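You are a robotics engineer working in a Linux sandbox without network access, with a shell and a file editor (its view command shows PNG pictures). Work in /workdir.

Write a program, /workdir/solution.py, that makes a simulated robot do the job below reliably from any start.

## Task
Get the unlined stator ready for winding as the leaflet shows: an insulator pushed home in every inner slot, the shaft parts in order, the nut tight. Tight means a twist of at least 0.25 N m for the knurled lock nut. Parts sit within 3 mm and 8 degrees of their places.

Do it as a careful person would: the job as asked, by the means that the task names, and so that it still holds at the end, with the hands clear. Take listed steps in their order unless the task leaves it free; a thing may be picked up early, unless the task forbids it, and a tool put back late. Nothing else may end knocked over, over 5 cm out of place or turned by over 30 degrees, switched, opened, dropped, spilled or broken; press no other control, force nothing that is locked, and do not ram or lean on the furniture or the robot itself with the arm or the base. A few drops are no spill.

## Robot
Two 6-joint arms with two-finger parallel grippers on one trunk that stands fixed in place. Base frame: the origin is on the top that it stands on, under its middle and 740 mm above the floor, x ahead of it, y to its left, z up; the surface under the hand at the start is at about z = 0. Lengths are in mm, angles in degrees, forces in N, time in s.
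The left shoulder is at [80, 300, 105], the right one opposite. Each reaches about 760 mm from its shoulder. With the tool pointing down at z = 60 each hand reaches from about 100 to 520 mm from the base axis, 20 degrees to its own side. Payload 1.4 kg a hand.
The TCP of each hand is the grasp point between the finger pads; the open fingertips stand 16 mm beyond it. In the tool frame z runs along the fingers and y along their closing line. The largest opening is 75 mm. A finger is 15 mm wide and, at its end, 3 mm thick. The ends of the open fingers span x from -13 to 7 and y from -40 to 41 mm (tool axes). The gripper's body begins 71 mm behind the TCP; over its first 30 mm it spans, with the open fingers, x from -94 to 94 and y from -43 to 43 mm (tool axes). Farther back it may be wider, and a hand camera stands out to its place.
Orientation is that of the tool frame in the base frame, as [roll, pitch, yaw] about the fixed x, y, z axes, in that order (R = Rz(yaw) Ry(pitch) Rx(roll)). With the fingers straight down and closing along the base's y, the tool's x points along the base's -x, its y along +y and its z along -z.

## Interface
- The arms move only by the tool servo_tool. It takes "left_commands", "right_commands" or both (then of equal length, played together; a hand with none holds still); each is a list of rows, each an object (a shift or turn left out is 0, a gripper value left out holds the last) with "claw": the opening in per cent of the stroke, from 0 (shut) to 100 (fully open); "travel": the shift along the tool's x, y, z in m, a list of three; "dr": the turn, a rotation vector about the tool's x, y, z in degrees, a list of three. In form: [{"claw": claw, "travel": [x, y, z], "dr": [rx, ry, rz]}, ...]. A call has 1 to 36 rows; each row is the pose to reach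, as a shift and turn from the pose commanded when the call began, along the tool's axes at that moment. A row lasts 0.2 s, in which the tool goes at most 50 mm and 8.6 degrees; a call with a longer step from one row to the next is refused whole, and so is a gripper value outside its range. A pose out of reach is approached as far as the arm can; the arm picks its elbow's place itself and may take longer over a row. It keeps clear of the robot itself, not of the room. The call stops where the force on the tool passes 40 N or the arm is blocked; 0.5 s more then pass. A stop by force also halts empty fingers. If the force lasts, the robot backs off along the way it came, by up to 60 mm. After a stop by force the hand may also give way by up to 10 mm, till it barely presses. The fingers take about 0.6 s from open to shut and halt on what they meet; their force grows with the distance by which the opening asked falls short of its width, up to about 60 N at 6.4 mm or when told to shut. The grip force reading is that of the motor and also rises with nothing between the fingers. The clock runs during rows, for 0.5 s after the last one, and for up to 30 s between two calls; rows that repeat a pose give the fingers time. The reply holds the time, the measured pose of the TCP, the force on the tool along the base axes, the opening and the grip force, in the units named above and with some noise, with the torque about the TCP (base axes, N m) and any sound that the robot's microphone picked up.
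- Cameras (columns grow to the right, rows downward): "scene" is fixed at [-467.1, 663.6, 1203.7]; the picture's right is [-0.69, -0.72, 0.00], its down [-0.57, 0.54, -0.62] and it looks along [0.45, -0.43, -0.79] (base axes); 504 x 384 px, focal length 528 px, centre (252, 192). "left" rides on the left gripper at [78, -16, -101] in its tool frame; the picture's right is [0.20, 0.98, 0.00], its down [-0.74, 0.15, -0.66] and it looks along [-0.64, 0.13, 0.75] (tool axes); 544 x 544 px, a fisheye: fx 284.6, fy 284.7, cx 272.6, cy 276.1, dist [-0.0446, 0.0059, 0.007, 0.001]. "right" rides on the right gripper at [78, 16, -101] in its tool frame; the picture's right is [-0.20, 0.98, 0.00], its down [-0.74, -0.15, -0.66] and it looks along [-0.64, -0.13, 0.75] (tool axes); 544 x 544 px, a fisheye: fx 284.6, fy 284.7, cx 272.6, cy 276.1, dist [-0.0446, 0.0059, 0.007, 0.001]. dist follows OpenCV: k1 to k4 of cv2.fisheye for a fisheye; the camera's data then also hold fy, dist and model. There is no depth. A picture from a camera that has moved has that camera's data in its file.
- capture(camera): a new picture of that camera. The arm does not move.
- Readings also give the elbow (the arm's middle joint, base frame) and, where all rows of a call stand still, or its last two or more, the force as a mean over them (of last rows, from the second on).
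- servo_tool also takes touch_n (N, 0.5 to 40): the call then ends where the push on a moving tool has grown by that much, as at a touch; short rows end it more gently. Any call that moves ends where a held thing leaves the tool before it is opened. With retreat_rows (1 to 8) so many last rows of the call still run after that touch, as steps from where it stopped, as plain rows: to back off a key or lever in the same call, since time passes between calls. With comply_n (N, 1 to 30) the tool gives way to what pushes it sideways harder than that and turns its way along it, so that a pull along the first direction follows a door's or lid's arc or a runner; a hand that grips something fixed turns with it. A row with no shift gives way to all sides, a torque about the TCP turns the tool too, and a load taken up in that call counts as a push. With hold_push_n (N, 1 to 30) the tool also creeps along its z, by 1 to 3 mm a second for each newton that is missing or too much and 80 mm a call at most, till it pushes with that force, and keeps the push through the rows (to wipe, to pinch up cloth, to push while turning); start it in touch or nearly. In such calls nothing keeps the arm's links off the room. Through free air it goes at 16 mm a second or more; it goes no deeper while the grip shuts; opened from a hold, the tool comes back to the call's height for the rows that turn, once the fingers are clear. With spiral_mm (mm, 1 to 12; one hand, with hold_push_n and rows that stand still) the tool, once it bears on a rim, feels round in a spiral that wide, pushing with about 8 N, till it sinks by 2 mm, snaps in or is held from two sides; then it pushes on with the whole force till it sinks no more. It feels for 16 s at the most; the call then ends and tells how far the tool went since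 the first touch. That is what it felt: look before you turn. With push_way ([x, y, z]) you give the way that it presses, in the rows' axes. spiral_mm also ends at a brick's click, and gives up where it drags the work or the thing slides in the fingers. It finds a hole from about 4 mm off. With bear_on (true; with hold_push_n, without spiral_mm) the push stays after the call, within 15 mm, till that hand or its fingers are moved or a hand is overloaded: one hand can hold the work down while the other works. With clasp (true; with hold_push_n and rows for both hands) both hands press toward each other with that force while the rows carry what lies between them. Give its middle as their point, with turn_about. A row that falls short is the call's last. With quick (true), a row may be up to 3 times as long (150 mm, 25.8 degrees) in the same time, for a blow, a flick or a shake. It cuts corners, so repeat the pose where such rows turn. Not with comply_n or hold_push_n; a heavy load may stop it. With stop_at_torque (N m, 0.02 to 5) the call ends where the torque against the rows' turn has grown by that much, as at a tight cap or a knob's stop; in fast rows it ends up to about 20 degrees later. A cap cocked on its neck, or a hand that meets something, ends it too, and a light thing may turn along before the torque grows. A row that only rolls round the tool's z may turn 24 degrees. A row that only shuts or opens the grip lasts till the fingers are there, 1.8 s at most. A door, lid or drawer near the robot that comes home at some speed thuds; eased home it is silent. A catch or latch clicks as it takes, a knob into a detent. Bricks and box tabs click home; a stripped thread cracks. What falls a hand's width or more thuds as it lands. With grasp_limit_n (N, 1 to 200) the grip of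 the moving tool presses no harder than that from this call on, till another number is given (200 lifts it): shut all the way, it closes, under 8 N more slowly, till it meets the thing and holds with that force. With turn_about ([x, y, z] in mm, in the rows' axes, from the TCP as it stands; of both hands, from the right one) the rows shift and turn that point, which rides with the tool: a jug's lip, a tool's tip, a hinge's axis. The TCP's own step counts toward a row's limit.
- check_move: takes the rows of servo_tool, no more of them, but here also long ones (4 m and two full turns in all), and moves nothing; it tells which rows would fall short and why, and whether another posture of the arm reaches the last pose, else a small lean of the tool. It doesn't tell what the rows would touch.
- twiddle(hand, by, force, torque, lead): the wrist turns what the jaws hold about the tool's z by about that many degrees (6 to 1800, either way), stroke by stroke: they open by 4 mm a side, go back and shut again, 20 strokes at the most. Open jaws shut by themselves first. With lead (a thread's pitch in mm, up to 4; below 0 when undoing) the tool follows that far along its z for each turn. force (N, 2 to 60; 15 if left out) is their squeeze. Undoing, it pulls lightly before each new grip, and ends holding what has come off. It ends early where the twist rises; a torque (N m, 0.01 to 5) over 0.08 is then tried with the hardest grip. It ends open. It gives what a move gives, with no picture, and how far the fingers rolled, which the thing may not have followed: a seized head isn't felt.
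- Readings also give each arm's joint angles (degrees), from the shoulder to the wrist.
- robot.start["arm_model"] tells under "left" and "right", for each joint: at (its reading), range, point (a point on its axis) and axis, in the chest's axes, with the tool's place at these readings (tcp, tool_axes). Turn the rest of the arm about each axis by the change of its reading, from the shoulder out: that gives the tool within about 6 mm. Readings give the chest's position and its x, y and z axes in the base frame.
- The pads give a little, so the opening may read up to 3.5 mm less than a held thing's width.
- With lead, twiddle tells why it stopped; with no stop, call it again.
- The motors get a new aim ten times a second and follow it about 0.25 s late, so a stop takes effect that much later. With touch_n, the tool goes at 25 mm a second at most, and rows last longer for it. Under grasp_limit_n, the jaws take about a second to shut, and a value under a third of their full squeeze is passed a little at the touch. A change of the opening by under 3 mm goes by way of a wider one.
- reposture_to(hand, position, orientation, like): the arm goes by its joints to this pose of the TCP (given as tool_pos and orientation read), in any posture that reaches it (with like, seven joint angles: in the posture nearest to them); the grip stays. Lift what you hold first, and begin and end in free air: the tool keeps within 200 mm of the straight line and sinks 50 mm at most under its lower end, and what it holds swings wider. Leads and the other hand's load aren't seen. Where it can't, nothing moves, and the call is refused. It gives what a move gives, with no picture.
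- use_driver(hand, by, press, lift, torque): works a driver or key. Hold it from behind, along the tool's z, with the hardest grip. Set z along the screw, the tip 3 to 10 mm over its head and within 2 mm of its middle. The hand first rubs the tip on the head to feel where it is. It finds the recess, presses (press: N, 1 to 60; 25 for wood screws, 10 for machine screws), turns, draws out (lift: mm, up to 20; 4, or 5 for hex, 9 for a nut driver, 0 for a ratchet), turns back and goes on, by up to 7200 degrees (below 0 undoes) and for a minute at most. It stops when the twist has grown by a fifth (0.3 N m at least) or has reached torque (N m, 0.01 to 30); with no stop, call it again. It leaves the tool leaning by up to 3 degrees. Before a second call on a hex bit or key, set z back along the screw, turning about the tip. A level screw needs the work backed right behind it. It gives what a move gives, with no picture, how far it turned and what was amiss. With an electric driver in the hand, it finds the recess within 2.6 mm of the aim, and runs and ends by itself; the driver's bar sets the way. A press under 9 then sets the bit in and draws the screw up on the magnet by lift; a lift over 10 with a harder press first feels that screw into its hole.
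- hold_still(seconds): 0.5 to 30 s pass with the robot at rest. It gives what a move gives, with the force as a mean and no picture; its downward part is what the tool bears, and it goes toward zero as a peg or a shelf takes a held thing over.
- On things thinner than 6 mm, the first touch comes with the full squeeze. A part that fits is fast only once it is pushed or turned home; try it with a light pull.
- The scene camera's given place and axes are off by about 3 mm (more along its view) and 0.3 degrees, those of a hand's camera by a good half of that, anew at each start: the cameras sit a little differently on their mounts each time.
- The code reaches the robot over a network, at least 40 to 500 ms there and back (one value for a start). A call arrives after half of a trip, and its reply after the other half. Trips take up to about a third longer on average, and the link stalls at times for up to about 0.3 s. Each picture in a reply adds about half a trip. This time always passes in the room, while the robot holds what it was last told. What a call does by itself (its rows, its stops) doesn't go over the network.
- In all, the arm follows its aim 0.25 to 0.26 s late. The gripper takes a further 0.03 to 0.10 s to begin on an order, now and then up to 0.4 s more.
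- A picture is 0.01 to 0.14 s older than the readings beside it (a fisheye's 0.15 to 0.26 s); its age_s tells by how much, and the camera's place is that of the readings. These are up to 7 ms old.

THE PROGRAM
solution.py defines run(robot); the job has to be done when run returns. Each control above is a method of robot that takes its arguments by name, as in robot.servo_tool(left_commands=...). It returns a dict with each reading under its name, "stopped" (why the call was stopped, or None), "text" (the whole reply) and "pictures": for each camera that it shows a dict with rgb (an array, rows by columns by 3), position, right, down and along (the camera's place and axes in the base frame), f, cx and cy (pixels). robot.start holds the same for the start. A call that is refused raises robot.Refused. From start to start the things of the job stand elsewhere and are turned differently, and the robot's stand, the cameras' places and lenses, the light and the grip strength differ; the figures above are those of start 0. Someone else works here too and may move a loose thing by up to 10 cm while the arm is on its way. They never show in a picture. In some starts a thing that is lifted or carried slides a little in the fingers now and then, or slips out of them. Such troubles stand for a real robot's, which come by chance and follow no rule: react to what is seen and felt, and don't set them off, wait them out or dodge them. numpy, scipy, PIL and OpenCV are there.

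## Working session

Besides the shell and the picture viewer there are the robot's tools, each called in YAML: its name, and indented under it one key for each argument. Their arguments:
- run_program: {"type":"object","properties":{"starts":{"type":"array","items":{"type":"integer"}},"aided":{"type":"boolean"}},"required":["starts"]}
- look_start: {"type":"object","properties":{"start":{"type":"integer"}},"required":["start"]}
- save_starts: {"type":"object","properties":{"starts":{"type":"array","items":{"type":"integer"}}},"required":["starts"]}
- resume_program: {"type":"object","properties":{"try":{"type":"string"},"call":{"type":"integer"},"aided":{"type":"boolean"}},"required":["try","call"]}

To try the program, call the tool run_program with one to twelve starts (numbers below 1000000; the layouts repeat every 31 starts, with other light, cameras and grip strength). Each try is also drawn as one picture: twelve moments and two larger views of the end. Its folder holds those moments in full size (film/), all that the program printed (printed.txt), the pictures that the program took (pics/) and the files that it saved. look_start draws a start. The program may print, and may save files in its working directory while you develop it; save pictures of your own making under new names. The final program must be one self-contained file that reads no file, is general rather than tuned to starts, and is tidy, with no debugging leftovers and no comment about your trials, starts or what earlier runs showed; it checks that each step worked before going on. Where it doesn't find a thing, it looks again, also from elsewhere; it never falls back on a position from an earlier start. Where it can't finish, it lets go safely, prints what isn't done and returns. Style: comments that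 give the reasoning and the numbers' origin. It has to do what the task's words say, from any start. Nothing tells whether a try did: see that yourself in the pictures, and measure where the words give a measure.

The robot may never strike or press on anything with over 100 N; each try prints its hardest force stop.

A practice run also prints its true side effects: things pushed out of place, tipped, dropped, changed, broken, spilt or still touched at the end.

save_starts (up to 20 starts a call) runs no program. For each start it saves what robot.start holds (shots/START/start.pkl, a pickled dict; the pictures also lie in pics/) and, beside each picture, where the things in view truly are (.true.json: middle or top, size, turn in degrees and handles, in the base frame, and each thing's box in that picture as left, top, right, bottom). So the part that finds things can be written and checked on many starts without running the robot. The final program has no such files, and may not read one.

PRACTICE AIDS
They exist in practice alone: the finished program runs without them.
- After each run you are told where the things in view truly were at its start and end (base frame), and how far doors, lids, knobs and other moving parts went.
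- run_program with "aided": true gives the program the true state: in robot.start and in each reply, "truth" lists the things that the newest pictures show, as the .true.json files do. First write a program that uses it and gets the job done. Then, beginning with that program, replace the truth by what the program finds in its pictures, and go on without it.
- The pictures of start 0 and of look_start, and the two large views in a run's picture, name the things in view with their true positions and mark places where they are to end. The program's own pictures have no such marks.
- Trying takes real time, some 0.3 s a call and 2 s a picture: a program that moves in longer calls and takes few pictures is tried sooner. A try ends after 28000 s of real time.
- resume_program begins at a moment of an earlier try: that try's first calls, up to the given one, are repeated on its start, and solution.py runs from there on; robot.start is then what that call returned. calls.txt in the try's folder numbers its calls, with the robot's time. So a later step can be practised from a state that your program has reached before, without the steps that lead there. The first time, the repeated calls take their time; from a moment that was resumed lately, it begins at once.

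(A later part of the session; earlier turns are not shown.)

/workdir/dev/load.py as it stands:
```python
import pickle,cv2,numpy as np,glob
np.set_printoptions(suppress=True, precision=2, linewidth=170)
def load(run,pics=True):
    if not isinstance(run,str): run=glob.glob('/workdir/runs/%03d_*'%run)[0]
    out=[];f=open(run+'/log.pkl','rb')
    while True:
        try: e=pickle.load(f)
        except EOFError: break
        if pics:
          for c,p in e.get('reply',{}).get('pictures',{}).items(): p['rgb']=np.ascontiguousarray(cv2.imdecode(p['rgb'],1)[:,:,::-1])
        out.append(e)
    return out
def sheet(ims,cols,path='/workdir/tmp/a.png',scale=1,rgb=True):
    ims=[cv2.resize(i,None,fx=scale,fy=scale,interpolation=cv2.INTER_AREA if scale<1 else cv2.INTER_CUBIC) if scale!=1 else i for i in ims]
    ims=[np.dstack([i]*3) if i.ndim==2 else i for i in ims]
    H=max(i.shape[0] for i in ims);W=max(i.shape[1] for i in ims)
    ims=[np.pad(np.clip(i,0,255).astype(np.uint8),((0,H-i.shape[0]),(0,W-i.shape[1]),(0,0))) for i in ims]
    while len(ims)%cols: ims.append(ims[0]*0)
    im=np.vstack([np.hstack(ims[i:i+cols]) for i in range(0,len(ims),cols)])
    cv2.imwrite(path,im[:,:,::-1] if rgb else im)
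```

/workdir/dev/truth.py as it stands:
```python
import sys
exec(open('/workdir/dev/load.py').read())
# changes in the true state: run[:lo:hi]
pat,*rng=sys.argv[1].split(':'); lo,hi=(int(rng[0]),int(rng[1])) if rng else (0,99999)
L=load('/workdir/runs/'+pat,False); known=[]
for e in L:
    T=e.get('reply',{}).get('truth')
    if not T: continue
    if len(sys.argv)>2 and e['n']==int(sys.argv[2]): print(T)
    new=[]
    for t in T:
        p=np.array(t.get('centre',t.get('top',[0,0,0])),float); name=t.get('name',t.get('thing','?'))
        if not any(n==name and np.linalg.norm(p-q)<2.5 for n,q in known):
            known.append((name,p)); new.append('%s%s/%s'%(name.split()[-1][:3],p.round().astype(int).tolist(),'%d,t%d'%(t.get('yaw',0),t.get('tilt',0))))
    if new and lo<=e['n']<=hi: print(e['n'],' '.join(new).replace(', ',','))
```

```bash
cd /workdir && grep -c MISHAP runs/030_*/printed.txt; grep -H "MISHAP\|found\|close look False" runs/030_start{88,78,83,84,79,87,71,72,66}/printed.txt | cut -c10-150; cat src/e_arm.py
```

```text
runs/030_start64/printed.txt:4
runs/030_start66/printed.txt:4
runs/030_start71/printed.txt:8
runs/030_start72/printed.txt:6
runs/030_start74/printed.txt:5
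runs/030_start78/printed.txt:12
runs/030_start79/printed.txt:3
runs/030_start83/printed.txt:3
runs/030_start84/printed.txt:1
runs/030_start87/printed.txt:1
runs/030_start88/printed.txt:2
runs/030_start90/printed.txt:16
start88/printed.txt:    230 MISHAP something is in the right hand's way
start88/printed.txt:    456 MISHAP the left arm would come too near the robot itself
start78/printed.txt:    402 MISHAP the right arm would come too near the robot itself
start78/printed.txt:    473 MISHAP the right arm would come too near the robot itself
start78/printed.txt:    524 MISHAP the right arm would come too near the robot itself
start78/printed.txt:    529 MISHAP the right arm would come too near the robot itself
start78/printed.txt:    534 MISHAP the right arm would come too near the robot itself
start78/printed.txt:    539 MISHAP the right arm would come too near the robot itself
start78/printed.txt:    544 MISHAP the right arm would come too near the robot itself
start78/printed.txt:    549 MISHAP the right arm would come too near the robot itself
start78/printed.txt:    554 MISHAP the right arm would come too near the robot itself
start78/printed.txt:    559 MISHAP the right arm would come too near the robot itself
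start78/printed.txt:    564 MISHAP the right arm would come too near the robot itself
start78/printed.txt:    572 MISHAP the right arm stopped: right hand out of reach, approached as far as the arm can
start78/printed.txt:    608 found insulator [ 108.5 -122.3   16. ] 1.0 0.0 0.89
start78/printed.txt:    646 close look False [0. 0. 0. 0. 0. 0.]
start78/printed.txt:    658 close look False [0. 0. 0. 0. 0. 0.]
start83/printed.txt:    466 close look False [0. 0. 0. 0. 0. 0.]
start83/printed.txt:    475 found insulator [123.6 -44.6   5.9] 0.06 0.0 0.89
start83/printed.txt:    675 MISHAP the right arm can't reach that far
start83/printed.txt:    679 MISHAP the right arm can't reach that far
start83/printed.txt:    683 MISHAP the right arm can't reach that far
start84/printed.txt:    586 MISHAP the green index plate didn't go down the shaft
start79/printed.txt:    550 MISHAP the left arm can't reach that far
start79/printed.txt:    555 MISHAP the left arm can't reach that far
start79/printed.txt:    560 MISHAP the left arm can't reach that far
start87/printed.txt:    555 MISHAP the left arm stopped: stopped in row 9 (left hand): the held thing left the tool; the commanded pose is no
start71/printed.txt:    264 MISHAP the insulator didn't go into slot 0
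start71/printed.txt:    303 MISHAP the insulator didn't go into slot 13
start71/printed.txt:    385 MISHAP the right arm would come too near the robot itself
start71/printed.txt:    387 MISHAP the right hand has no clear way
start71/printed.txt:    389 MISHAP the right hand has no clear way
start71/printed.txt:    626 MISHAP the left arm stopped: left hand out of reach, approached as far as the arm can
start71/printed.txt:    630 MISHAP the left arm stopped: stopped in row 4 (left hand): the held thing left the tool; the commanded pose is no
start71/printed.txt:    929 MISHAP the left arm stopped: stopped in row 9 (left hand): the held thing left the tool; the commanded pose is no
start71/printed.txt:    940 found lock nut [ 346.3 -101.3    7. ] 1.0 0.0 0.81
start72/printed.txt:    193 MISHAP the insulator didn't go into slot 4
start72/printed.txt:    342 MISHAP the insulator didn't go into slot 13
start72/printed.txt:    615 MISHAP the insulator didn't go into slot 12
start72/printed.txt:    749 MISHAP the right arm stopped: stopped in row 8 (right hand): the held thing left the tool; the commanded pose is 
start72/printed.txt:    760 found lock nut [ 309.  -358.5    7. ] 1.0 0.0 0.83
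start72/printed.txt:    781 MISHAP the nut's thread didn't take
start72/printed.txt:    792 MISHAP the nut's thread didn't take
start66/printed.txt:    314 MISHAP the insulator didn't go into slot 11
start66/printed.txt:    341 MISHAP something is in the left hand's way
start66/printed.txt:    444 MISHAP the insulator didn't go into slot 1
start66/printed.txt:    576 close look False [0. 0. 0. 0. 0. 0.]
start66/printed.txt:    585 found red hub guard [360.4 338.5   6. ] 1.0 0.0 1.0
start66/printed.txt:    702 MISHAP the nut's thread didn't take
# -------------------------------------------------------------------- arms

PINCH = np.array([-3.0, 0.0, 11.0])    # the middle of the pads near their tips, in the tool frame
# Friction holds a moving joint this far behind its command (measured from the readings).
FRICTION_LAG = np.array([0.25, 0.6, 0.5, 0.45, 0.5, 0.4])
# What may be wrong with an arm's readings, with the usual value and the spread of each, as fitted
# to hand-camera pictures: joint offsets, play in the gears, sag per N m of weight, the camera's
# seat (mm, degrees), and the shift and tilt of the whole arm.
OFFSET, PLAY, SAG, SEAT, FOOT = slice(0, 6), slice(6, 12), slice(12, 18), slice(18, 24), slice(24, 29)
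USUAL_ERROR = np.r_[[0, 0.25, 0.15, 0, 0, 0], [0.1, 0.04, 0.01, 0.01, 0.06, 0.01],
                    [0, 0.04, 0, 0.34, 0.76, 0], [0, 0, 0, 0, 0, 0], [0, 0, -0.6, -0.1, -0.55]]
ERROR_SPREAD = np.r_[[0.5, 0.4, 0.3, 3.0, 2.2, 2.5], [0.04] * 6, [0.01, 0.03, 0.04, 0.15, 0.15, 0.01],
                     [1.8, 1.6, 1.8, 0.15, 0.15, 0.15], [0.9, 1.1, 1.1, 0.2, 0.25]]
# In this posture the errors turn the tool but hardly shift it, as if the arms were zeroed there.
HOME = np.array([0.5, 25.1, 74.5, 81.0, 89.3, 0.5])
PARK = np.array([-60.0, -10, 92, 82, 90, 0])               # high up, and swung out to the arm's own side
STIFFNESS = np.radians([80.0, 80, 80, 10, 10, 10])           # N m for each degree off the command
# Joints that hardly turn in a short approach are wound up by this much first, so that
# their friction always acts the same way.
WIND_UP = np.array([1.0, 0.8, 0, 0, 1.5, 2.0])
LINK_WEIGHTS = np.array([14.0, 10.0, 4.5, 4.0, 8.0])        # N, rough: the sag factors absorb the scale


class Mishap(Exception):
    """Something didn't go as planned; the text says what."""


class NoWay(Mishap):
    """A move was given up before it began, for lack of room or reach."""


def weight_torques(side, q):
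    """The torque of the arm's own weight on each joint, in N m."""
    tool, points, axes = chain(side, q)
    middles = np.r_[(points[1:4] + points[2:5]) / 2, points[4] + np.outer([20, 80], tool.R[:, 2])]
    levers = np.array([LINK_WEIGHTS[max(j - 1, 0):] @ (middles[max(j - 1, 0):] - points[j]) for j in range(6)])
    return (axes[:, 1] * levers[:, 0] - axes[:, 0] * levers[:, 1]) / 1000


class Stance:
    """An arm's joint readings, with the way that each joint last went."""

    def __init__(self, side, q, way):
        self.side, self.q, self.way, self.torques = side, q, way.copy(), weight_torques(side, q)

    def angles(self, model):
        errors = model.errors
        return self.q + errors[OFFSET] - errors[PLAY] * self.way + errors[SAG] * self.torques

    def camera(self, model):
        return model.foot * forward(self.side, self.angles(model)) * model.seat


class ArmModel:
    """One guess at an arm's reading errors, with the frames that follow from it."""

    def __init__(self, side, errors):
        self.errors, self.seat = errors, camera_mount(side).nudged(errors[SEAT])
        foot = np.r_[errors[FOOT], 0] - [0, 0, 0, 0, errors[OFFSET][1], 0]
        true_home = forward(side, Stance(side, HOME, np.zeros(6)).angles(self))
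        self.foot = Pose(forward(side, HOME).p).nudged(foot) * Pose(-true_home.p)


class Arm:
    """Moves one arm in true coordinates, making up for its reading errors and its friction."""

    def __init__(self, robot, name):
        self.robot, self.name, self.side = robot, name, 1 if name == "left" else -1
        self.model = ArmModel(self.side, USUAL_ERROR)
        self.way = np.zeros(6)
        self.read(robot.start)
        self.command = self.q.copy()       # as joint readings; the robot never reports it
        self.trim = np.zeros(6)            # what the last careful approach had to add to the command
        self.adrift = False                # whether a stop has left the command uncertain
        self.burden = 0.0                  # the weight of what the hand carries, in N
        self.claw = 75.0                   # the opening asked for
        self.barred = []                   # commands at which, the robot says, it would meet itself

    def read(self, reply):
        value = lambda key: np.array(reply[f"{self.name}_{key}"], float)
        R = Rotation.from_euler("xyz", value("orientation"), degrees=True).as_matrix()
        q = inverse(self.side, Pose(value("tool_pos"), R))
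        self.q = np.delete(value("joint angles"), 2) if q is None else q
        self.force, self.torque = value("ft_force"), value("wrist_torque")
        self.opening, self.squeeze, self.reply = float(value("grip_width")), float(value("grip_force")), reply

    @property
    def angles(self):
        return Stance(self.side, self.q, self.way).angles(self.model)

    @property
    def tool(self):
        return self.place(self.angles)

    def place(self, angles):
        return self.model.foot * forward(self.side, angles)

    def solve(self, pose):
        return inverse(self.side, self.model.foot.inv() * pose)

    def reading_for(self, angles):
        """What the motors read at these true angles, the play aside."""
        return angles - self.model.errors[OFFSET] - self.model.errors[SAG] * weight_torques(self.side, angles)

    def springs(self, angles, point):
        """How far each joint's command must lead it for each N and each N m exerted at this point of the tool."""
        tool, joints, axes = chain(self.side, angles)
        return np.c_[np.cross(axes, (tool.out(point) - joints) / 1000), axes] / STIFFNESS[:, None]

    def room(self, angles):
        return -180.0 if angles is None else joint_room(angles - self.model.errors[OFFSET])

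    def look(self):
        picture = self.robot.capture(camera=self.name)["pictures"][self.name]
        u, _, v = np.linalg.svd(np.array([picture[k] for k in ("right", "down", "along")]).T)
        q = inverse(self.side, Pose(picture["position"], u @ v) * camera_mount(self.side).inv())
        self.q = self.q if q is None else q
        return View(picture, self, Stance(self.side, self.q, self.way))

    def send(self, commands, ask=False, **options):
        """Play these joint commands as rows; with ask, only once the robot has said that they keep clear of it."""
        for first in range(0, len(commands), 36):
            origin, rows = forward(self.side, self.command).inv(), []
            for command in commands[first:first + 36]:
                step = origin * forward(self.side, command)
                rows.append({"travel": (step.p / 1000).tolist(), "dr": to_rotvec(step.R).tolist(),
                             "claw": float(np.clip(self.claw / 0.75, 0, 100))})
            move = {f"{self.name}_commands": rows}
            try:
                clash = ask and re.search(r"row (\d+): the arm would meet", self.robot.check_move(**move)["text"])
                if clash:
                    self.barred.append(commands[first + int(clash[1]) - 1])
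                    log('barred', self.name, self.barred[-1], forward(self.side, self.barred[-1]).p)  #DBG
                    raise NoWay(f"the {self.name} arm would come too near the robot itself")
                self.read(self.robot.servo_tool(**move, **options))
            except self.robot.Refused as refusal:
                raise Mishap(f"the {self.name} arm refused a move: {refusal}") from refusal
            self.command = command
            trouble = self.reply["stopped"] or next((key for key in self.reply if "out of reach" in key), None)
            if trouble:
                # The robot now takes about the pose that it has reached as its command.
                self.command, self.adrift = self.q.copy(), True
                raise Mishap(f"the {self.name} arm stopped: {trouble}")

    def follow(self, path, rest=0, **options):
        """Go through these true joint angles, a row each, and rest for some rows at the last."""
        if any(self.room(angles) < -3 for angles in path):
            raise NoWay(f"the {self.name} arm can't reach that far")
        commands, turned, way = [], self.angles, self.way
        for angles in path:
            moved = abs(angles - turned) > 0.15
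            way = np.where(moved, np.sign(angles - turned), way)
            turned = np.where(moved, angles, turned)
            command = self.reading_for(angles) + (FRICTION_LAG + self.model.errors[PLAY]) * way + self.trim \
                + self.springs(angles, PINCH)[:, 2] * self.burden
            commands.append(np.clip(command, JOINT_LOW + 0.3, JOINT_HIGH - 0.3))
        self.send(self.within_row_limits(commands) + commands[-1:] * rest, **options)
        self.way = way

    def within_row_limits(self, commands):
        rows = [self.command]
        for command in commands:
            last = rows[-1]
            shift, turn = forward(self.side, last).apart(forward(self.side, command))
            count = max(1, math.ceil(shift / 44), math.ceil(turn / 8))
            rows += [last + (command - last) * (i + 1) / count for i in range(count)]
        return rows[1:]

    def line(self, start, goal, step):
        """Joint angles along a straight line of the tool, in steps of that many mm."""
        shift, turn = start.apart(goal)
        count = max(1, math.ceil(shift / step), math.ceil(turn / 7))
        return [self.solve(start.toward(goal, (i + 1) / count)) for i in range(count)]

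    def between(self, a, b, shift, turn):
        """Joint angles from a, which is left out, to b, in steps that shift and turn the tool about so far."""
        poses = [forward(self.side, a + (b - a) * t) for t in np.linspace(0, 1, 5)]
        count = max(1, math.ceil(4 * max(max(np.divide(p.apart(q), (shift, turn))) for p, q in zip(poses, poses[1:]))))
        return [a + (b - a) * (i + 1) / count for i in range(count)]

    def travel(self, corners, rest=0):
        """Go by the joints through these corners, or as near them as the joints' ranges allow."""
        offset = self.model.errors[OFFSET]
        corners = [np.clip(corner, JOINT_LOW + offset + 1, JOINT_HIGH + offset - 1) for corner in corners]
        legs = zip([self.angles] + corners, corners)
        self.follow([angles for a, b in legs for angles in self.between(a, b, 40, 7.5)], rest, ask=True)

    def shift(self, by, step=6.0):
        self.follow(self.line(self.tool, self.tool.moved(by), step))

    def settle(self, goal, back, within):
        """Bring the tool to this pose from a little way back. Friction scatters each approach by a
        millimetre or so; after a larger miss it is made again, with part of the miss made up for."""
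        start, aim, trim = goal.moved(back), self.solve(goal), self.trim
        if min(self.room(aim), self.room(self.solve(start))) < 0:
            raise NoWay(f"the {self.name} arm can't reach that far")
        wound = self.solve(start)
        wound += WIND_UP * np.where(wound < aim - 0.1, -1, 1) * (abs(wound - aim) < 1.0)
        for attempt in range(5):
            self.follow(self.line(self.tool, start, 15)[:-1] + [wound] * 2 + self.line(start, goal, 4), 2, ask=not attempt)
            miss, off = aim - self.angles, self.tool.p - goal.p
            log('settle', norm(off), miss, self.trim)  #DBG
            if self.adrift:
                self.command, self.adrift = self.command - miss, False
            else:
                self.trim = np.clip(self.trim + miss * (0.6 if norm(off) > within else 0.2), -1, 1)
            if norm(off) < within:
                return
            within += 0.15
        if norm(off) > 4:
            self.trim = trim
            raise Mishap(f"something is in the {self.name} hand's way")

    def press(self, tools, loads, point, rest=1, **options):
        """Go through these tool poses, with the springs of the joints stretched so far that the tool
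        bears on what it meets with these loads: a force (N) at this point of it, then a torque (N m)."""
        path = [self.solve(tool) for tool in tools]
        if any(angles is None for angles in path):
            raise NoWay(f"the {self.name} arm can't reach that far")
        self.follow([angles + self.springs(angles, point)[:, :len(load)] @ load for angles, load in zip(path, loads)],
                    rest, **options)

    def grip(self, opening, **options):
        """Work the jaws, with the command set where the arm is, as it creeps toward any other."""
        self.claw = opening
        self.send([self.q + self.trim + self.springs(self.q, PINCH)[:, 2] * self.burden], **options)
        # A row that shifts the command doesn't wait for the jaws. The lightest grip used reads 11 N.
        for _ in range(3):
            if abs(self.opening - opening) > 1.5 and self.squeeze < 8:
                self.send([self.command])
```

```bash
cd /workdir && for s in 78 71 72 83 66 79 87 84; do python3 dev/steps.py "030_start$s" | grep -v "^[0-9]* t[0-9]* ins .* P-[0-9.]*$\|^END" | cut -c1-260; done; python3 dev/steps.py "030_start90" | tail -22 | cut -c1-200
```

```text
== 030_start78
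398 t656 ins [117,-223,16] R y180 l12>bench[368, -320] m81 !right arm would come too n!
403 t668 ins [112,178,6] LY L y175 l87>bench[440, 278]L m92 w-1.2 h77(-0.6,-1.4,-0.5|-10) put[-1.0, 0.3, -1.3]
422 t707 ins [331,-486,6] LY R y-74 l44>bench[270, -436] m77 w-1.1 h88(-0.3,-0.3,-0.0|0) put[-0.9, 0.9, -0.8]
469 t790 ins [116,-224,16] R y180 l24>bench[272, 92] m88 !right arm would come too n!
474 t801 ins [423,280,6] LY L y-74 l44>bench[428, 278] m77 w-1.1 h87(-0.4,0.3,0.1|-0) put[0.1, 0.2, -0.0]
518 t874 ins [116,-223,16] R y167 l24>bench[272, 92] m89 !right arm would come too n!
525 t890 ins [116,-223,16] R y180 l12>bench[272, 92] m85 !right arm would come too n!
530 t897 ins [116,-224,16] R y167 l12>bench[272, 92] m83 !right arm would come too n!
535 t904 ins [116,-223,16] R y-167 l12>bench[112, -126] m83 !right arm would come too n!
540 t913 ins [117,-224,16] R y172 l18>bench[113, -123] m84 !right arm would come too n!
545 t922 ins [116,-224,16] R y157 l18>bench[113, -122] m86 !right arm would come too n!
550 t932 ins [116,-223,16] R y-172 l18>bench[113, -125] m85 !right arm would come too n!
555 t950 ins [116,-223,16] R y167 l24>bench[272, 92] m82 !right arm would come too n!
560 t956 ins [116,-223,16] R y-172 l18>bench[113, -125] m89 !right arm would come too n!
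565 t972 ins [116,-224,16] R y158 l18>bench[113, -122] m85 !right arm stopped: right h!
573 t993 ins [116,-223,16] R y173 l18>bench[113, -124] m88 w-0.6 put[-2.9, 0.0, -4.0] found
608 t1062 ins [108,-122,16] R y180 l8>9 m81 w-1.0 h71(-0.2,0.1,-0.1|0) u-4.0 P-1.9 INSP
643 t1117 gua [312,-52,6] R y0 l18>None m10
655 t1140 gua [312,-52,6] R y0 l18>None m11 w-2.2 h72(-1.7,-0.1,-0.2|-2) u-7.7
680 t1199 spa [283,189,17] R y0 l28>None m103 w-1.1 h89(0.6,-0.4,0.1|-1) u-7.5
705 t1244 pla [376,-425,5] R y0 l20>None m68 w-0.4 h51(-1.3,0.0,0.7|0) u-7.7
729 t1284 col [346,-235,10] R y0 l20>None m64 w-2.0 h66(-0.6,0.1,-1.2|-1) u-7.5
749 t1315 nut [277,-330,7] R y0 l20>None m82 w-0.5 h44(-0.4,-0.2,-0.2|1) INSP
== 030_start71
374 t711 ins [370,-178,16] R y0 l33>7 m85 w-0.4 !right arm would come too n! !right hand has no clear wa! h63(-0.8,-0.4,-0.0|0) put[0.5, -0.7, -2.0]
425 t808 ins [160,260,16] L y167 l12>bench[362, 544] m82 w-0.1 h35(0.8,-0.5,-0.6|1) put[-0.6, -0.1, -0.2]
471 t905 ins [335,434,6] LY L y105 l86>bench[367, 477]L m74 w-3.3 h37(-0.2,-1.1,1.9|1) put[-1.0, 1.1, 1.2]
490 t949 ins [295,-167,11] LY R y180 l44>bench[226, -112] m56 w-0.3 h51(0.7,2.5,0.1|0) put[-0.1, -1.7, -5.5]
510 t986 ins [228,-118,16] L y180 l18>6 m71
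548 t1069 ins [351,485,6] LY L y-74 l44>bench[360, 538] m73 w-0.8 h72(0.4,1.2,0.2|4) put[-0.9, 0.7, -0.2]
592 t1150 ins [291,309,6] LY L y22 l87>bench[234, -128]L m71 w-1.0 h63(0.2,0.6,-0.4|-2) put[1.5, 0.6, -0.5]
608 t1192 ins [230,-111,6] LY L y74 l44>bench[148, 76] m64 w-0.7 h71(-0.4,0.2,0.0|1) !left arm stopped: left han! !left arm stopped: stopped ! INSP
745 t1415 ins [340,28,6] LY R y74 l86>bench[236, -127]L m67 w-1.1 h71(-0.3,-1.3,0.5|-3) put[-0.7, -0.4, -0.2]
764 t1462 ins [227,-112,6] LY L y74 l44>bench[360, 538] m64 w-0.7 h86(-1.1,-1.4,0.2|-2) put[-0.5, 0.2, -0.7]
786 t1509 ins [364,540,16] L y180 l18>5 m82 w-0.5 h62(-1.4,-0.4,0.8|2) u-3.0 wig7.2 wig7.2 P-1.7 INSP
825 t1582 gua [324,356,6] L y0 l28>None m99 w-2.7 h76(1.8,0.1,-0.5|0) u-6.5
849 t1628 spa [142,514,17] L y0 l28>None m98 w-0.9 h86(1.2,0.3,-0.1|1) u-9.1
873 t1677 pla [312,-37,5] L y0 l28>None m63 w-1.1 h70(1.2,-0.1,1.1|1) u0.1 stir
898 t1725 col [207,-217,10] L y0 l28>None m79 w-1.2 h92(-0.3,0.1,-0.5|0) u-7.4
916 t1761 nut [343,-155,7] L y0 l28>None m66 w-0.7 !left arm stopped: stopped ! found
940 t1799 nut [346,-101,7] L y0 l28>None m82 w-0.7 h79(-0.3,-0.1,-0.5|0) INSP
== 030_start72
469 t711 ins [294,-216,6] LY R y105 l86>bench[136, 110]L m72 w-1.0 h40(-0.3,1.1,-0.8|2) put[0.1, -0.2, -1.2]
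487 t746 ins [120,108,6] LY L y-74 l44>bench[344, 374] m73 w-0.9 h76(-0.1,0.0,-0.0|1) put[0.8, 0.1, 0.5]
537 t826 ins [293,-110,6] LY R y74 l129>bench[145, 48]L m69 w-3.5 h45(-0.7,-0.5,0.1|-2) put[1.0, -2.8, -0.6]
555 t861 ins [157,57,6] LY L y74 l86>bench[132, 97]L m79 w-0.9 h57(-0.1,0.7,-1.1|-1) put[0.6, 0.2, -0.2]
574 t900 ins [121,108,6] LY L y74 l44>bench[342, 380] m65 w-1.1 h44(1.5,2.6,-0.4|3) put[0.3, 0.7, 1.8]
592 t927 ins [340,377,16] L y0 l11>12 m82 w-0.9 h47(0.7,0.1,-0.3|-2) u-2.6 wig3.1 wig2.8 !ins didn't go into slot 12! h62(-0.2,0.1,-0.8|-2) u-4.6 P-2.0 INSP
643 t998 gua [357,120,6] L y0 l28>None m98 w-1.1 h83(2.1,0.4,-1.5|1) u-6.3
669 t1045 spa [410,-70,17] L y0 l28>None m100 w-1.2 h90(1.8,0.1,-2.2|-0) u-2.2
693 t1084 pla [357,-290,5] R y0 l28>None m72 w-1.2 h58(-1.1,-0.1,0.3|1) u-7.4
718 t1123 col [130,-29,10] R y0 l28>None m63 w-0.9 h78(-0.3,-0.3,0.3|2) u-7.5
738 t1151 nut [307,-383,7] R y0 l28>None m83 w-1.8 !right arm stopped: stopped! found
760 t1178 nut [309,-358,7] R y0 l28>None m84 w-0.4 h45(0.1,-0.5,0.1|-0) !nut's thread didn't take! h45(0.2,-0.1,0.0|-1) !nut's thread didn't take! h49(-0.3,0.1,-0.3|1) INSP
== 030_start83
426 t610 ins [164,202,11] LY L y179 l86>bench[148, -139]L m60 w-1.2 h40(2.0,-0.7,0.9|-4) put[0.4, 1.4, -2.2]
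444 t643 ins [255,-403,11] LY R y0 l86>bench[432, -319]L m62 w-0.9 h47(0.5,0.4,0.2|-2) put[-0.2, -0.6, -0.6]
463 t681 ins [132,-139,11] LY R y180 l44>bench[358, -376] m1 found
475 t698 ins [428,-305,11] LY R y180 l44>bench[430, -308] m62 w-0.9 h64(1.2,0.1,0.2|-3) put[-0.1, -1.0, -0.1]
517 t772 ins [124,-45,6] LY L y-164 l86>bench[166, -51]L m90 w-1.1 h75(0.4,0.9,-0.7|4) put[-0.7, -0.6, -0.8]
537 t810 ins [151,-61,6] LY R y-74 l44>bench[408, -362] m81 w-1.0 h86(-0.3,-0.5,-0.0|-1) put[-0.7, -1.1, -2.9]
558 t846 ins [403,-361,16] R y0 l8>3 m78 w-0.8 h71(0.7,-0.3,0.1|-1) u-5.9 P-2.3 INSP
590 t889 gua [371,185,6] L y0 l20>None m100 w-1.1 h69(1.0,0.2,-1.2|-0) u-5.8
617 t934 spa [392,263,17] L y0 l28>None m101 w-0.5 h85(1.1,0.7,-0.6|1) u-6.7
640 t968 pla [300,-279,5] R y0 l28>None m70 w+0.0 h55(-0.8,0.2,0.4|0) u-7.8
664 t1004 col [146,-303,10] R y0 l18>None m66 w-0.9 h66(1.5,0.4,0.3|-2) !right arm can't reach that! h62(-0.3,0.1,-0.1|1) !right arm can't reach that! h64(0.3,-0.2,0.1|-1) !right arm can't reach that! h60(-0.1,-0.3,-0.0|0) put[-0.4, 1.0, -0.0]
694 t1052 col [152,-59,10] L y0 l28>None m65 w-2.0 h72(-0.3,0.1,-0.1|1) u-8.2
717 t1093 nut [209,-415,7] R y0 l28>None m79 w-1.0 h46(-0.0,-0.2,-0.0|0) INSP
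== 030_start66
332 t499 ins [149,-121,28] L y0 l0>8 m83 !something is in left hand'!
469 t721 ins [164,-239,16] R y0 l5>bench[284, 14] m78 w-0.8 h67(0.8,0.3,0.0|-2) put[-0.8, 0.4, -1.8]
515 t804 ins [205,-29,6] LY R y74 l44>bench[252, -10] m72 w-1.1 h83(-0.8,-1.8,0.4|-4) put[1.5, 0.2, -0.7]
535 t839 ins [258,-8,16] L y180 l8>4 m82 w-0.6 h59(0.3,-0.1,-1.0|2) u-5.2 wig9.0 P-1.5 INSP
573 t901 gua [365,254,6] L y0 l20>None m-16 found
585 t918 gua [360,338,6] L y0 l28>None m99 w-2.5 h82(3.2,-0.0,-0.9|0) u-6.7
612 t963 spa [281,516,17] L y0 l28>None m99 w-0.5 h87(0.7,-0.0,-0.7|0) u-7.9
638 t1007 pla [299,-164,5] L y0 l20>None m64 w+0.3 h50(0.7,-0.5,0.2|-0) u-7.5
662 t1048 col [25,-151,10] L y0 l36>None m75 w-1.0 h75(-0.8,-0.1,0.5|4) u-9.6 stir
683 t1090 nut [220,-257,7] L y0 l36>None m57 w-1.1 h60(0.1,-0.8,0.7|1) !nut's thread didn't take! h56(-0.2,-0.1,-0.2|1) INSP
== 030_start79
439 t724 ins [392,295,26] L y-167 l0>bench[232, -38] m80 w-0.6 h44(-0.1,-0.6,-0.4|2) put[-0.5, -0.8, 0.2]
455 t753 ins [228,-41,16] L y180 l8>6 m79 w-0.7 h66(-0.4,-0.4,0.1|1) u-3.5 wig8.0 P-2.4 INSP
489 t809 gua [316,194,6] L y0 l33>None m98 w-1.9 h63(-1.8,0.4,-5.2|4) u-7.8
514 t859 spa [76,527,17] L y0 l28>None m96 w-0.1 h86(1.3,0.1,-0.8|1) u-7.5
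539 t903 pla [381,315,5] L y0 l24>None m68 w+0.4 h53(0.6,-0.3,1.9|-2) !left arm can't reach that ! h53(-0.0,-0.4,1.0|-0) !left arm can't reach that ! h50(-0.1,0.2,0.5|0) !left arm can't reach that ! h52(-0.3,0.1,-0.4|2) put[-1.6, 0.5, 2.9]
571 t952 pla [226,-40,5] L y0 l20>None m69 w-0.5 h54(-0.6,0.1,0.5|0) u-6.9
596 t994 col [362,-74,10] L y0 l16>None m63 w-1.4 h82(-0.3,-0.2,-0.3|0) u-7.0
616 t1030 nut [254,76,7] L y0 l20>None m83 w-2.1 h84(-0.2,-0.2,-0.2|0) INSP
== 030_start87
196 t268 ins [232,121,28] L y0 l0>1 m80 w-0.5 h66(1.5,0.7,-0.0|-4) u-4.2 P0.9 INSP
436 t628 ins [365,726,16] L y0 l34>bench[228, -10] m82 w-0.8 h66(1.3,0.0,-0.6|-4) put[-0.6, 0.2, -0.6]
457 t666 ins [223,-12,16] L y180 l18>8 m78 w-0.7 h79(-0.5,-0.1,-0.3|2) u-3.1 wig9.4 P-1.0 INSP
493 t719 gua [65,642,6] L y0 l28>None m100 w-1.2 h76(1.6,0.0,-1.3|-0) u-6.6
517 t757 spa [29,446,17] L y0 l20>None m93 w-0.9 h85(1.8,-0.2,0.0|-2) u-7.1
543 t800 pla [374,196,5] L y0 l20>None m69 w-0.1 !left arm stopped: stopped ! INSP
566 t826 pla [362,257,5] L y0 l20>None m70 w-0.8 h51(-0.6,-0.2,0.9|0) u-8.0
589 t859 col [27,99,10] L y0 l28>None m80 w-1.6 h68(-0.8,-0.3,-0.3|2) u-9.0
611 t893 nut [314,125,7] L y0 l20>None m83 w-1.8 h55(-0.1,0.1,0.1|1) INSP
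== 030_start84
145 t240 ins [303,285,16] L y0 l0>10 m86 w-0.8 h55(-0.1,1.0,-0.4|-1) u-5.3 P0.0
456 t822 ins [409,30,16] R y180 l18>9 m80
461 t832 ins [409,30,16] L y-167 l8>bench[120, 108] m84 w-0.7 h75(0.7,-0.5,-1.2|2) put[1.3, -0.7, 0.0]
480 t877 ins [125,107,16] L y0 l0>9 m84 w-0.3 h64(0.9,0.4,0.3|-1) u-4.2 P-1.0 INSP
514 t934 gua [345,361,6] L y0 l20>None m101 w-1.9 h73(0.8,0.5,-2.0|-0) u-5.4
539 t981 spa [377,445,17] L y0 l28>None m99 w-0.9 h86(2.9,0.6,-1.6|0) u-7.5
562 t1022 pla [294,-343,5] R y0 l28>None m64 w+0.4 h58(-0.8,0.3,0.5|0) u-0.7 stir !green index plate didn't g! h58(-0.8,0.1,0.5|2) u-8.0
600 t1091 col [322,-144,10] L y0 l28>None m74 w-1.2 h75(-0.7,0.8,-0.1|2) u-8.6 stir stir stir stir
629 t1156 nut [402,-208,7] R y0 l36>None m79 w-0.9 h57(-0.1,-0.2,-0.1|0) INSP
326 t610 ins [153,110,16] R y13 l0>5 m84 w-0.3 h72(0.0,-0.3,-0.6|-2) u-4.4 P-1.7
350 t658 ins [334,-270,16] R y180 l18>10 m75 w-0.9 h71(-0.7,0.4,0.2|1) u-5.6 P-1.9
375 t706 ins [388,-142,16] R y13 l5>4 m84 w-0.7 h69(1.9,-0.8,-1.0|-6) u-1.5 wig1.7 wig1.6 !ins didn't go into slot 4! h75(-0.6,0.0,-0.5|-0) u-2.7 wig12.6 P-1.7
418 t785 ins [188,-219,16] R y-90 l33>1 m89 w-1.5 h80(-0.7,0.7,0.1|2) u-9.2 P-2.5
446 t841 ins [155,146,16] L y0 l8>9 m75 w-0.7 h41(-1.4,0.7,-0.9|1) u-4.4 P-2.8
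472 t892 ins [166,-376,16] R y90 l33>3 m85 w-1.6 h80(-0.2,-1.7,0.0|-2) u-7.8 P-2.7 INSP
513 t977 gua [46,163,6] L y0 l33>None m99 !left arm would come too ne!
522 t1000 gua [47,164,6] L y0 l24>None m100 !left arm would come too ne!
527 t1005 gua [46,165,6] L y0 l0>bench[124, -112]
529 t1011 gua [46,165,6] L y0 l4>bench[124, -112]
531 t1019 gua [46,165,6] L y0 l6>bench[128, 64]
532 t1019 gua [46,165,6] L y0 l12>bench[128, 64] m101 !left arm would come too ne!
537 t1040 gua [46,165,6] L y0 l33>None m99 !left arm would come too ne!
542 t1050 gua [47,164,6] L y0 l4>bench[124, -112] m100 !left arm would come too ne!
547 t1065 gua [45,164,6] L y0 l18>bench[128, 64] !left arm stopped: left han!
550 t1077 gua [45,164,6] L y0 l6>bench[128, 64] !left arm would come too ne!
552 t1085 gua [45,164,6] L y0 l18>bench[128, 64] !left arm stopped: left han!
555 t1092 gua [45,164,6] L y0 l18>bench[128, 64]
558 t1100 gua [45,164,6] L y0 l24>None !left arm would come too ne!
560 t1103 gua [45,164,6] L y0 l24>None
562 t1108 gua [45,164,6] L y0 l8>bench[124, -112]
CAP ['put on the red hub guard', 'put on the brass spacer', 'put on the green index plate', 'put on the black collar', 'put on the lock nut', 'tighten
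```

```bash
cd /workdir && cat tmp/v1.py; grep -n "^ *4[4-6][0-9] \|^STEP n=4[3-9]" runs/030_start64/printed.txt | cut -c1-150; python3 tmp/v1.py 030_start64:458 030_start64:461 030_start64:464 030_start64:467 2>&1 | tail -3; sed -n 455,470p runs/030_start64/calls.txt | cut -c1-120
```

```text
import sys
exec(open('/workdir/dev/load.py').read())
ims=[]
for a in sys.argv[1:]:
    r,n=a.split(':'); L=load(glob.glob('/workdir/runs/'+r)[0],False)
    e=[e for e in L if e['n']==int(n) and e.get('reply',{}).get('pictures')][0]
    for c,p in e['reply']['pictures'].items(): ims.append(cv2.imdecode(p['rgb'],1))
sheet(ims,min(3,len(ims)),rgb=False)
176:STEP n=438 t=673 insulator [138.6 310.5  16. ] up left yaw 31 lean 18 -> ('bench', array([355.9, 232.6,   4.2]), 'up')
177:    443 match 0.85
178:    443 close look True [-0.4  0.2  0.   0.   0.   1.6]
179:    445 settle 0.72 [-0.2 -0.3  0.1  0.1 -0.  -0.3] [ 0.1 -0.3 -0.1 -0.2 -0.   0.1]
180:    448 width 13.9 18.0
181:    453 settle 2.07 [-0.1  0.2  0.4 -0.3 -0.2  0.2] [ 0.1 -0.3 -0.1 -0.2 -0.   0.1]
182:    454 settle 0.44 [ 0.1  0.2 -0.3  0.2  0.1 -0.1] [-0.  -0.2  0.2 -0.3 -0.2  0.2]
183:    455 put down [ 2.   2.4 -4.8  0.6 -0.7 -0.1]
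184:    467 found insulator [446.2 187.7   5.9] 0.06 0.0 0.48
    e=[e for e in L if e['n']==int(n) and e.get('reply',{}).get('pictures')][0]
      ~~~~~~~~~~~~~~~~~~~~~~~~~~~~~~~~~~~~~~~~~~~~~~~~~~~~~~~~~~~~~~~~~~~~~~^^^
IndexError: list index out of range
455 701.8 s servo_tool
456 702.8 s servo_tool
457 704.2 s servo_tool
458 705.6 s servo_tool
459 705.8 s check_move
460 710.8 s servo_tool
461 710.9 s capture
462 711.1 s check_move
463 714.1 s servo_tool
464 714.2 s capture
465 714.4 s check_move
466 717.7 s servo_tool
467 717.8 s capture
468 724.8 s check_move
469 727.2 s servo_tool
470 727.4 s check_move
```

```bash
cd /workdir && python3 tmp/v1.py 030_start64:461 030_start64:464 030_start64:467 2>&1 | tail -3; python3 dev/truth.py 030_start64:455:470 | cut -c1-220 | tail; python3 dev/truth.py 030_start74:0:119 | grep -i "288\|39[0-9]" | cut -c1-220 | tail -5
```

```text
455 ins[360,238,17]/58,t1
456 ins[358,236,20]/58,t2
0 ins[137,236,16]/30,t0 ins[313,204,16]/-85,t0 ins[274,175,16]/141,t0 ins[390,132,16]/103,t0 ins[415,91,16]/89,t0 ins[380,45,16]/-178,t0 ins[157,-56,16]/-153,t0 ins[150,-150,16]/163,t0 ins[303,-239,6]/100,t86 ins[234,-30
```

View /workdir/tmp/a.png

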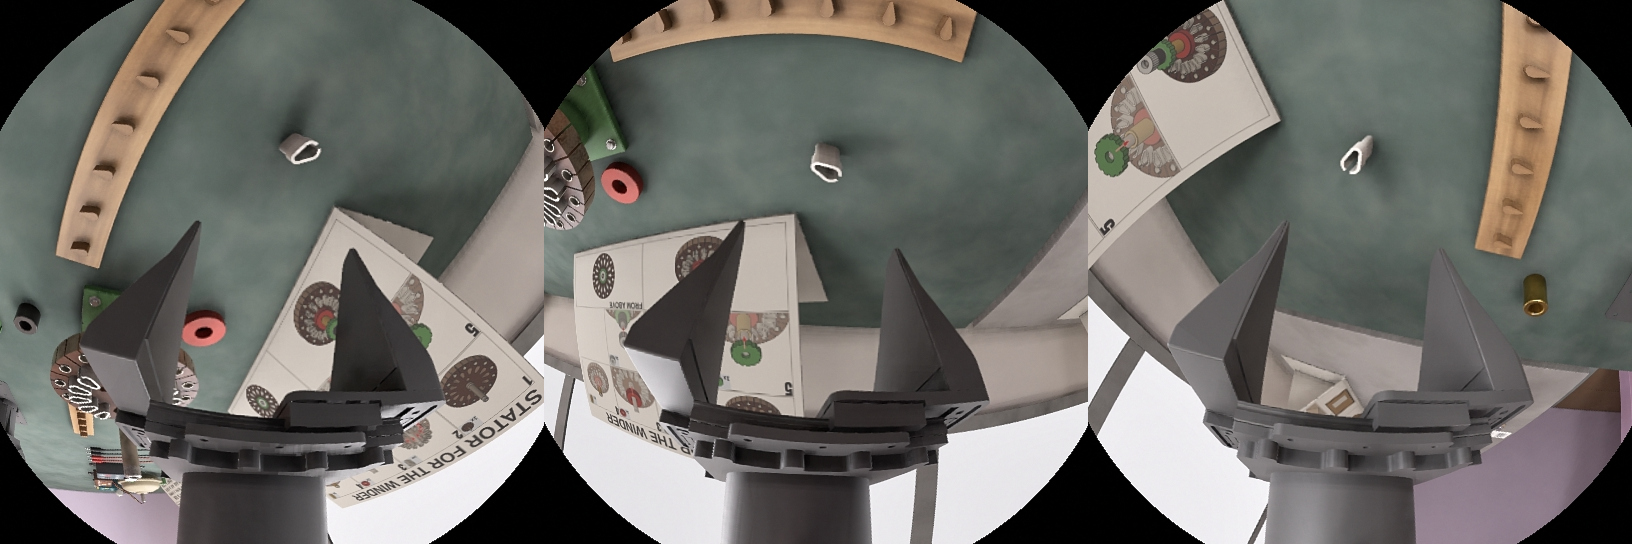

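```bash
cd /workdir && export OMP_NUM_THREADS=1 && cat dev/off.py | head -40; sed -n 1,22p tmp/p6.py
```

```text
import glob, time, sys, os
for f in sorted(glob.glob('/workdir/src/*.py')) + ['/workdir/dev/load.py']: exec(compile(open(f).read(), f, 'exec'))
class FakeRobot:
    class Refused(Exception): pass
def rebuild(run, cal=True):
    L = load(run); rb = FakeRobot(); rb.start = L[0]['reply']
    arms = [Arm(rb, 'left'), Arm(rb, 'right')]; by = {a.name: a for a in arms}
    views = []; truth = {}
    for i, e in enumerate(L):
        for t in e.get('reply', {}).get('truth', []): truth[(t['name'], tuple(t['centre']))] = t
        if e['call'] == 'note' and 'stance' in e:
            n, q, way = e['stance']; a = by[n]
            v = View(L[i - 1]['reply']['pictures'][n], a, Stance(a.side, q, way)); v.truth = L[i - 1]['reply'].get('truth'); views.append(v)
    f = run + '/cal2.pkl'
    if not os.path.exists(f):
        stator = None; S = []
        for v in views:
            st = search_stator(v, stator)
            if st is not None: stator = st; S.append(Sighting(v, stator))
        stator = calibrate(arms, stator, S)
        pickle.dump(([a.model.errors for a in arms], stator.p, stator.R), open(f, 'wb'))
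    E, p, R = pickle.load(open(f, 'rb'))
    for a, e in zip(arms, E): a.model = ArmModel(a.side, e)
    for v in views: v.pose = v.stance.camera(v.arm.model)
    return arms, Pose(p, R), views, list(truth.values())
RUNS = sorted(glob.glob('/workdir/runs/015_start*'), key=lambda r: int(r.split('start')[1]))
KIND = {'slot i': INSULATOR, 'red hu': GUARD, 'brass ': SPACER, 'green ': PLATE, 'black ': COLLAR, 'knurle': NUT}
def kind(t): return KIND.get(t['name'][:6]) if t.get('size',[99]*3)[2] < 50 else None
def overlay(v, shape, pose, half=40, k=3, color=(255, 0, 255), base=None):
    u = np.round(v.pixels(pose.out(shape.middle))) if base is None else base
    im = cv2.resize(cv2.getRectSubPix(v.rgb, (2 * half + 1,) * 2, tuple(map(float, np.clip(u, 0, 543)))), None, fx=k, fy=k, interpolation=cv2.INTER_CUBIC)
    P, N = outline(v, shape, pose); ok = v.shows(pose.out(P))
    for p, o in zip((v.pixels(pose.out(P)) - u + half + 0.5) * k - 0.5, ok): cv2.circle(im, tuple(np.round(p).astype(int)), 1 if k > 2 else 0, color if o else (255, 255, 0), -1)
    return im
def put(im, s): cv2.putText(im, s, (2, 12), 0, 0.42, (255, 255, 0)); return im
def scene_of(run, stator):
    k, P, clear, racks, boards, behind = pickle.load(open(run + '/scene.pkl', 'rb'))
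    sc = Scene(stator); sc.clear, sc.behind, sc.boards = clear, behind, boards; sc.racks = [Pose(*r) for r in racks]
    sc.things = [Thing((SHAFT_PARTS + [INSULATOR])[i], Pose(p, R), f) for i, (p, R, f) in zip(k, P)]
    return sc
import sys
exec(open('tmp/p1.py').read().split("if __name__")[0])
def from_state(path):
    st=pickle.load(open(path,'rb')); arms=[]
    for n,v in st['arms'].items():
        a=Arm.__new__(Arm); a.name=n; a.side=1 if n=='left' else -1; a.model=ArmModel(a.side,v[0]); a.barred=[]; a.way=np.zeros(6); a.claw=0; a.opening=0; a.q=PARK.copy(); arms.append(a)
    sc=Scene(Pose(*st['stator'])); sh=MAP.shape[:2]
    sc.things=[Thing(_ALL[i],Pose(*p),f) for i,p,f,n in st['things']]
    sc.lined,sc.stack,sc.racks,sc.boards=set(st['lined']),[_ALL[i] for i in st['stack']],[Pose(*r) for r in st['racks']],st['boards']
    sc.clear,sc.behind=(np.unpackbits(st[k])[:sh[0]*sh[1]].reshape(sh)>0 for k in ('clear','behind'))
    return arms,sc
def first_state(run): return min(glob.glob(run+'/state_*.pkl'),key=lambda f:int(f.split('_')[-1][:-4]))
if __name__=='__main__':
  runs=[r for r in sorted(glob.glob('runs/'+sys.argv[1])) if glob.glob(r+'/state_*')]
  for run in runs[int(sys.argv[2])::2]:
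    print(run[-7:]); dry(*from_state(first_state(run)))
```

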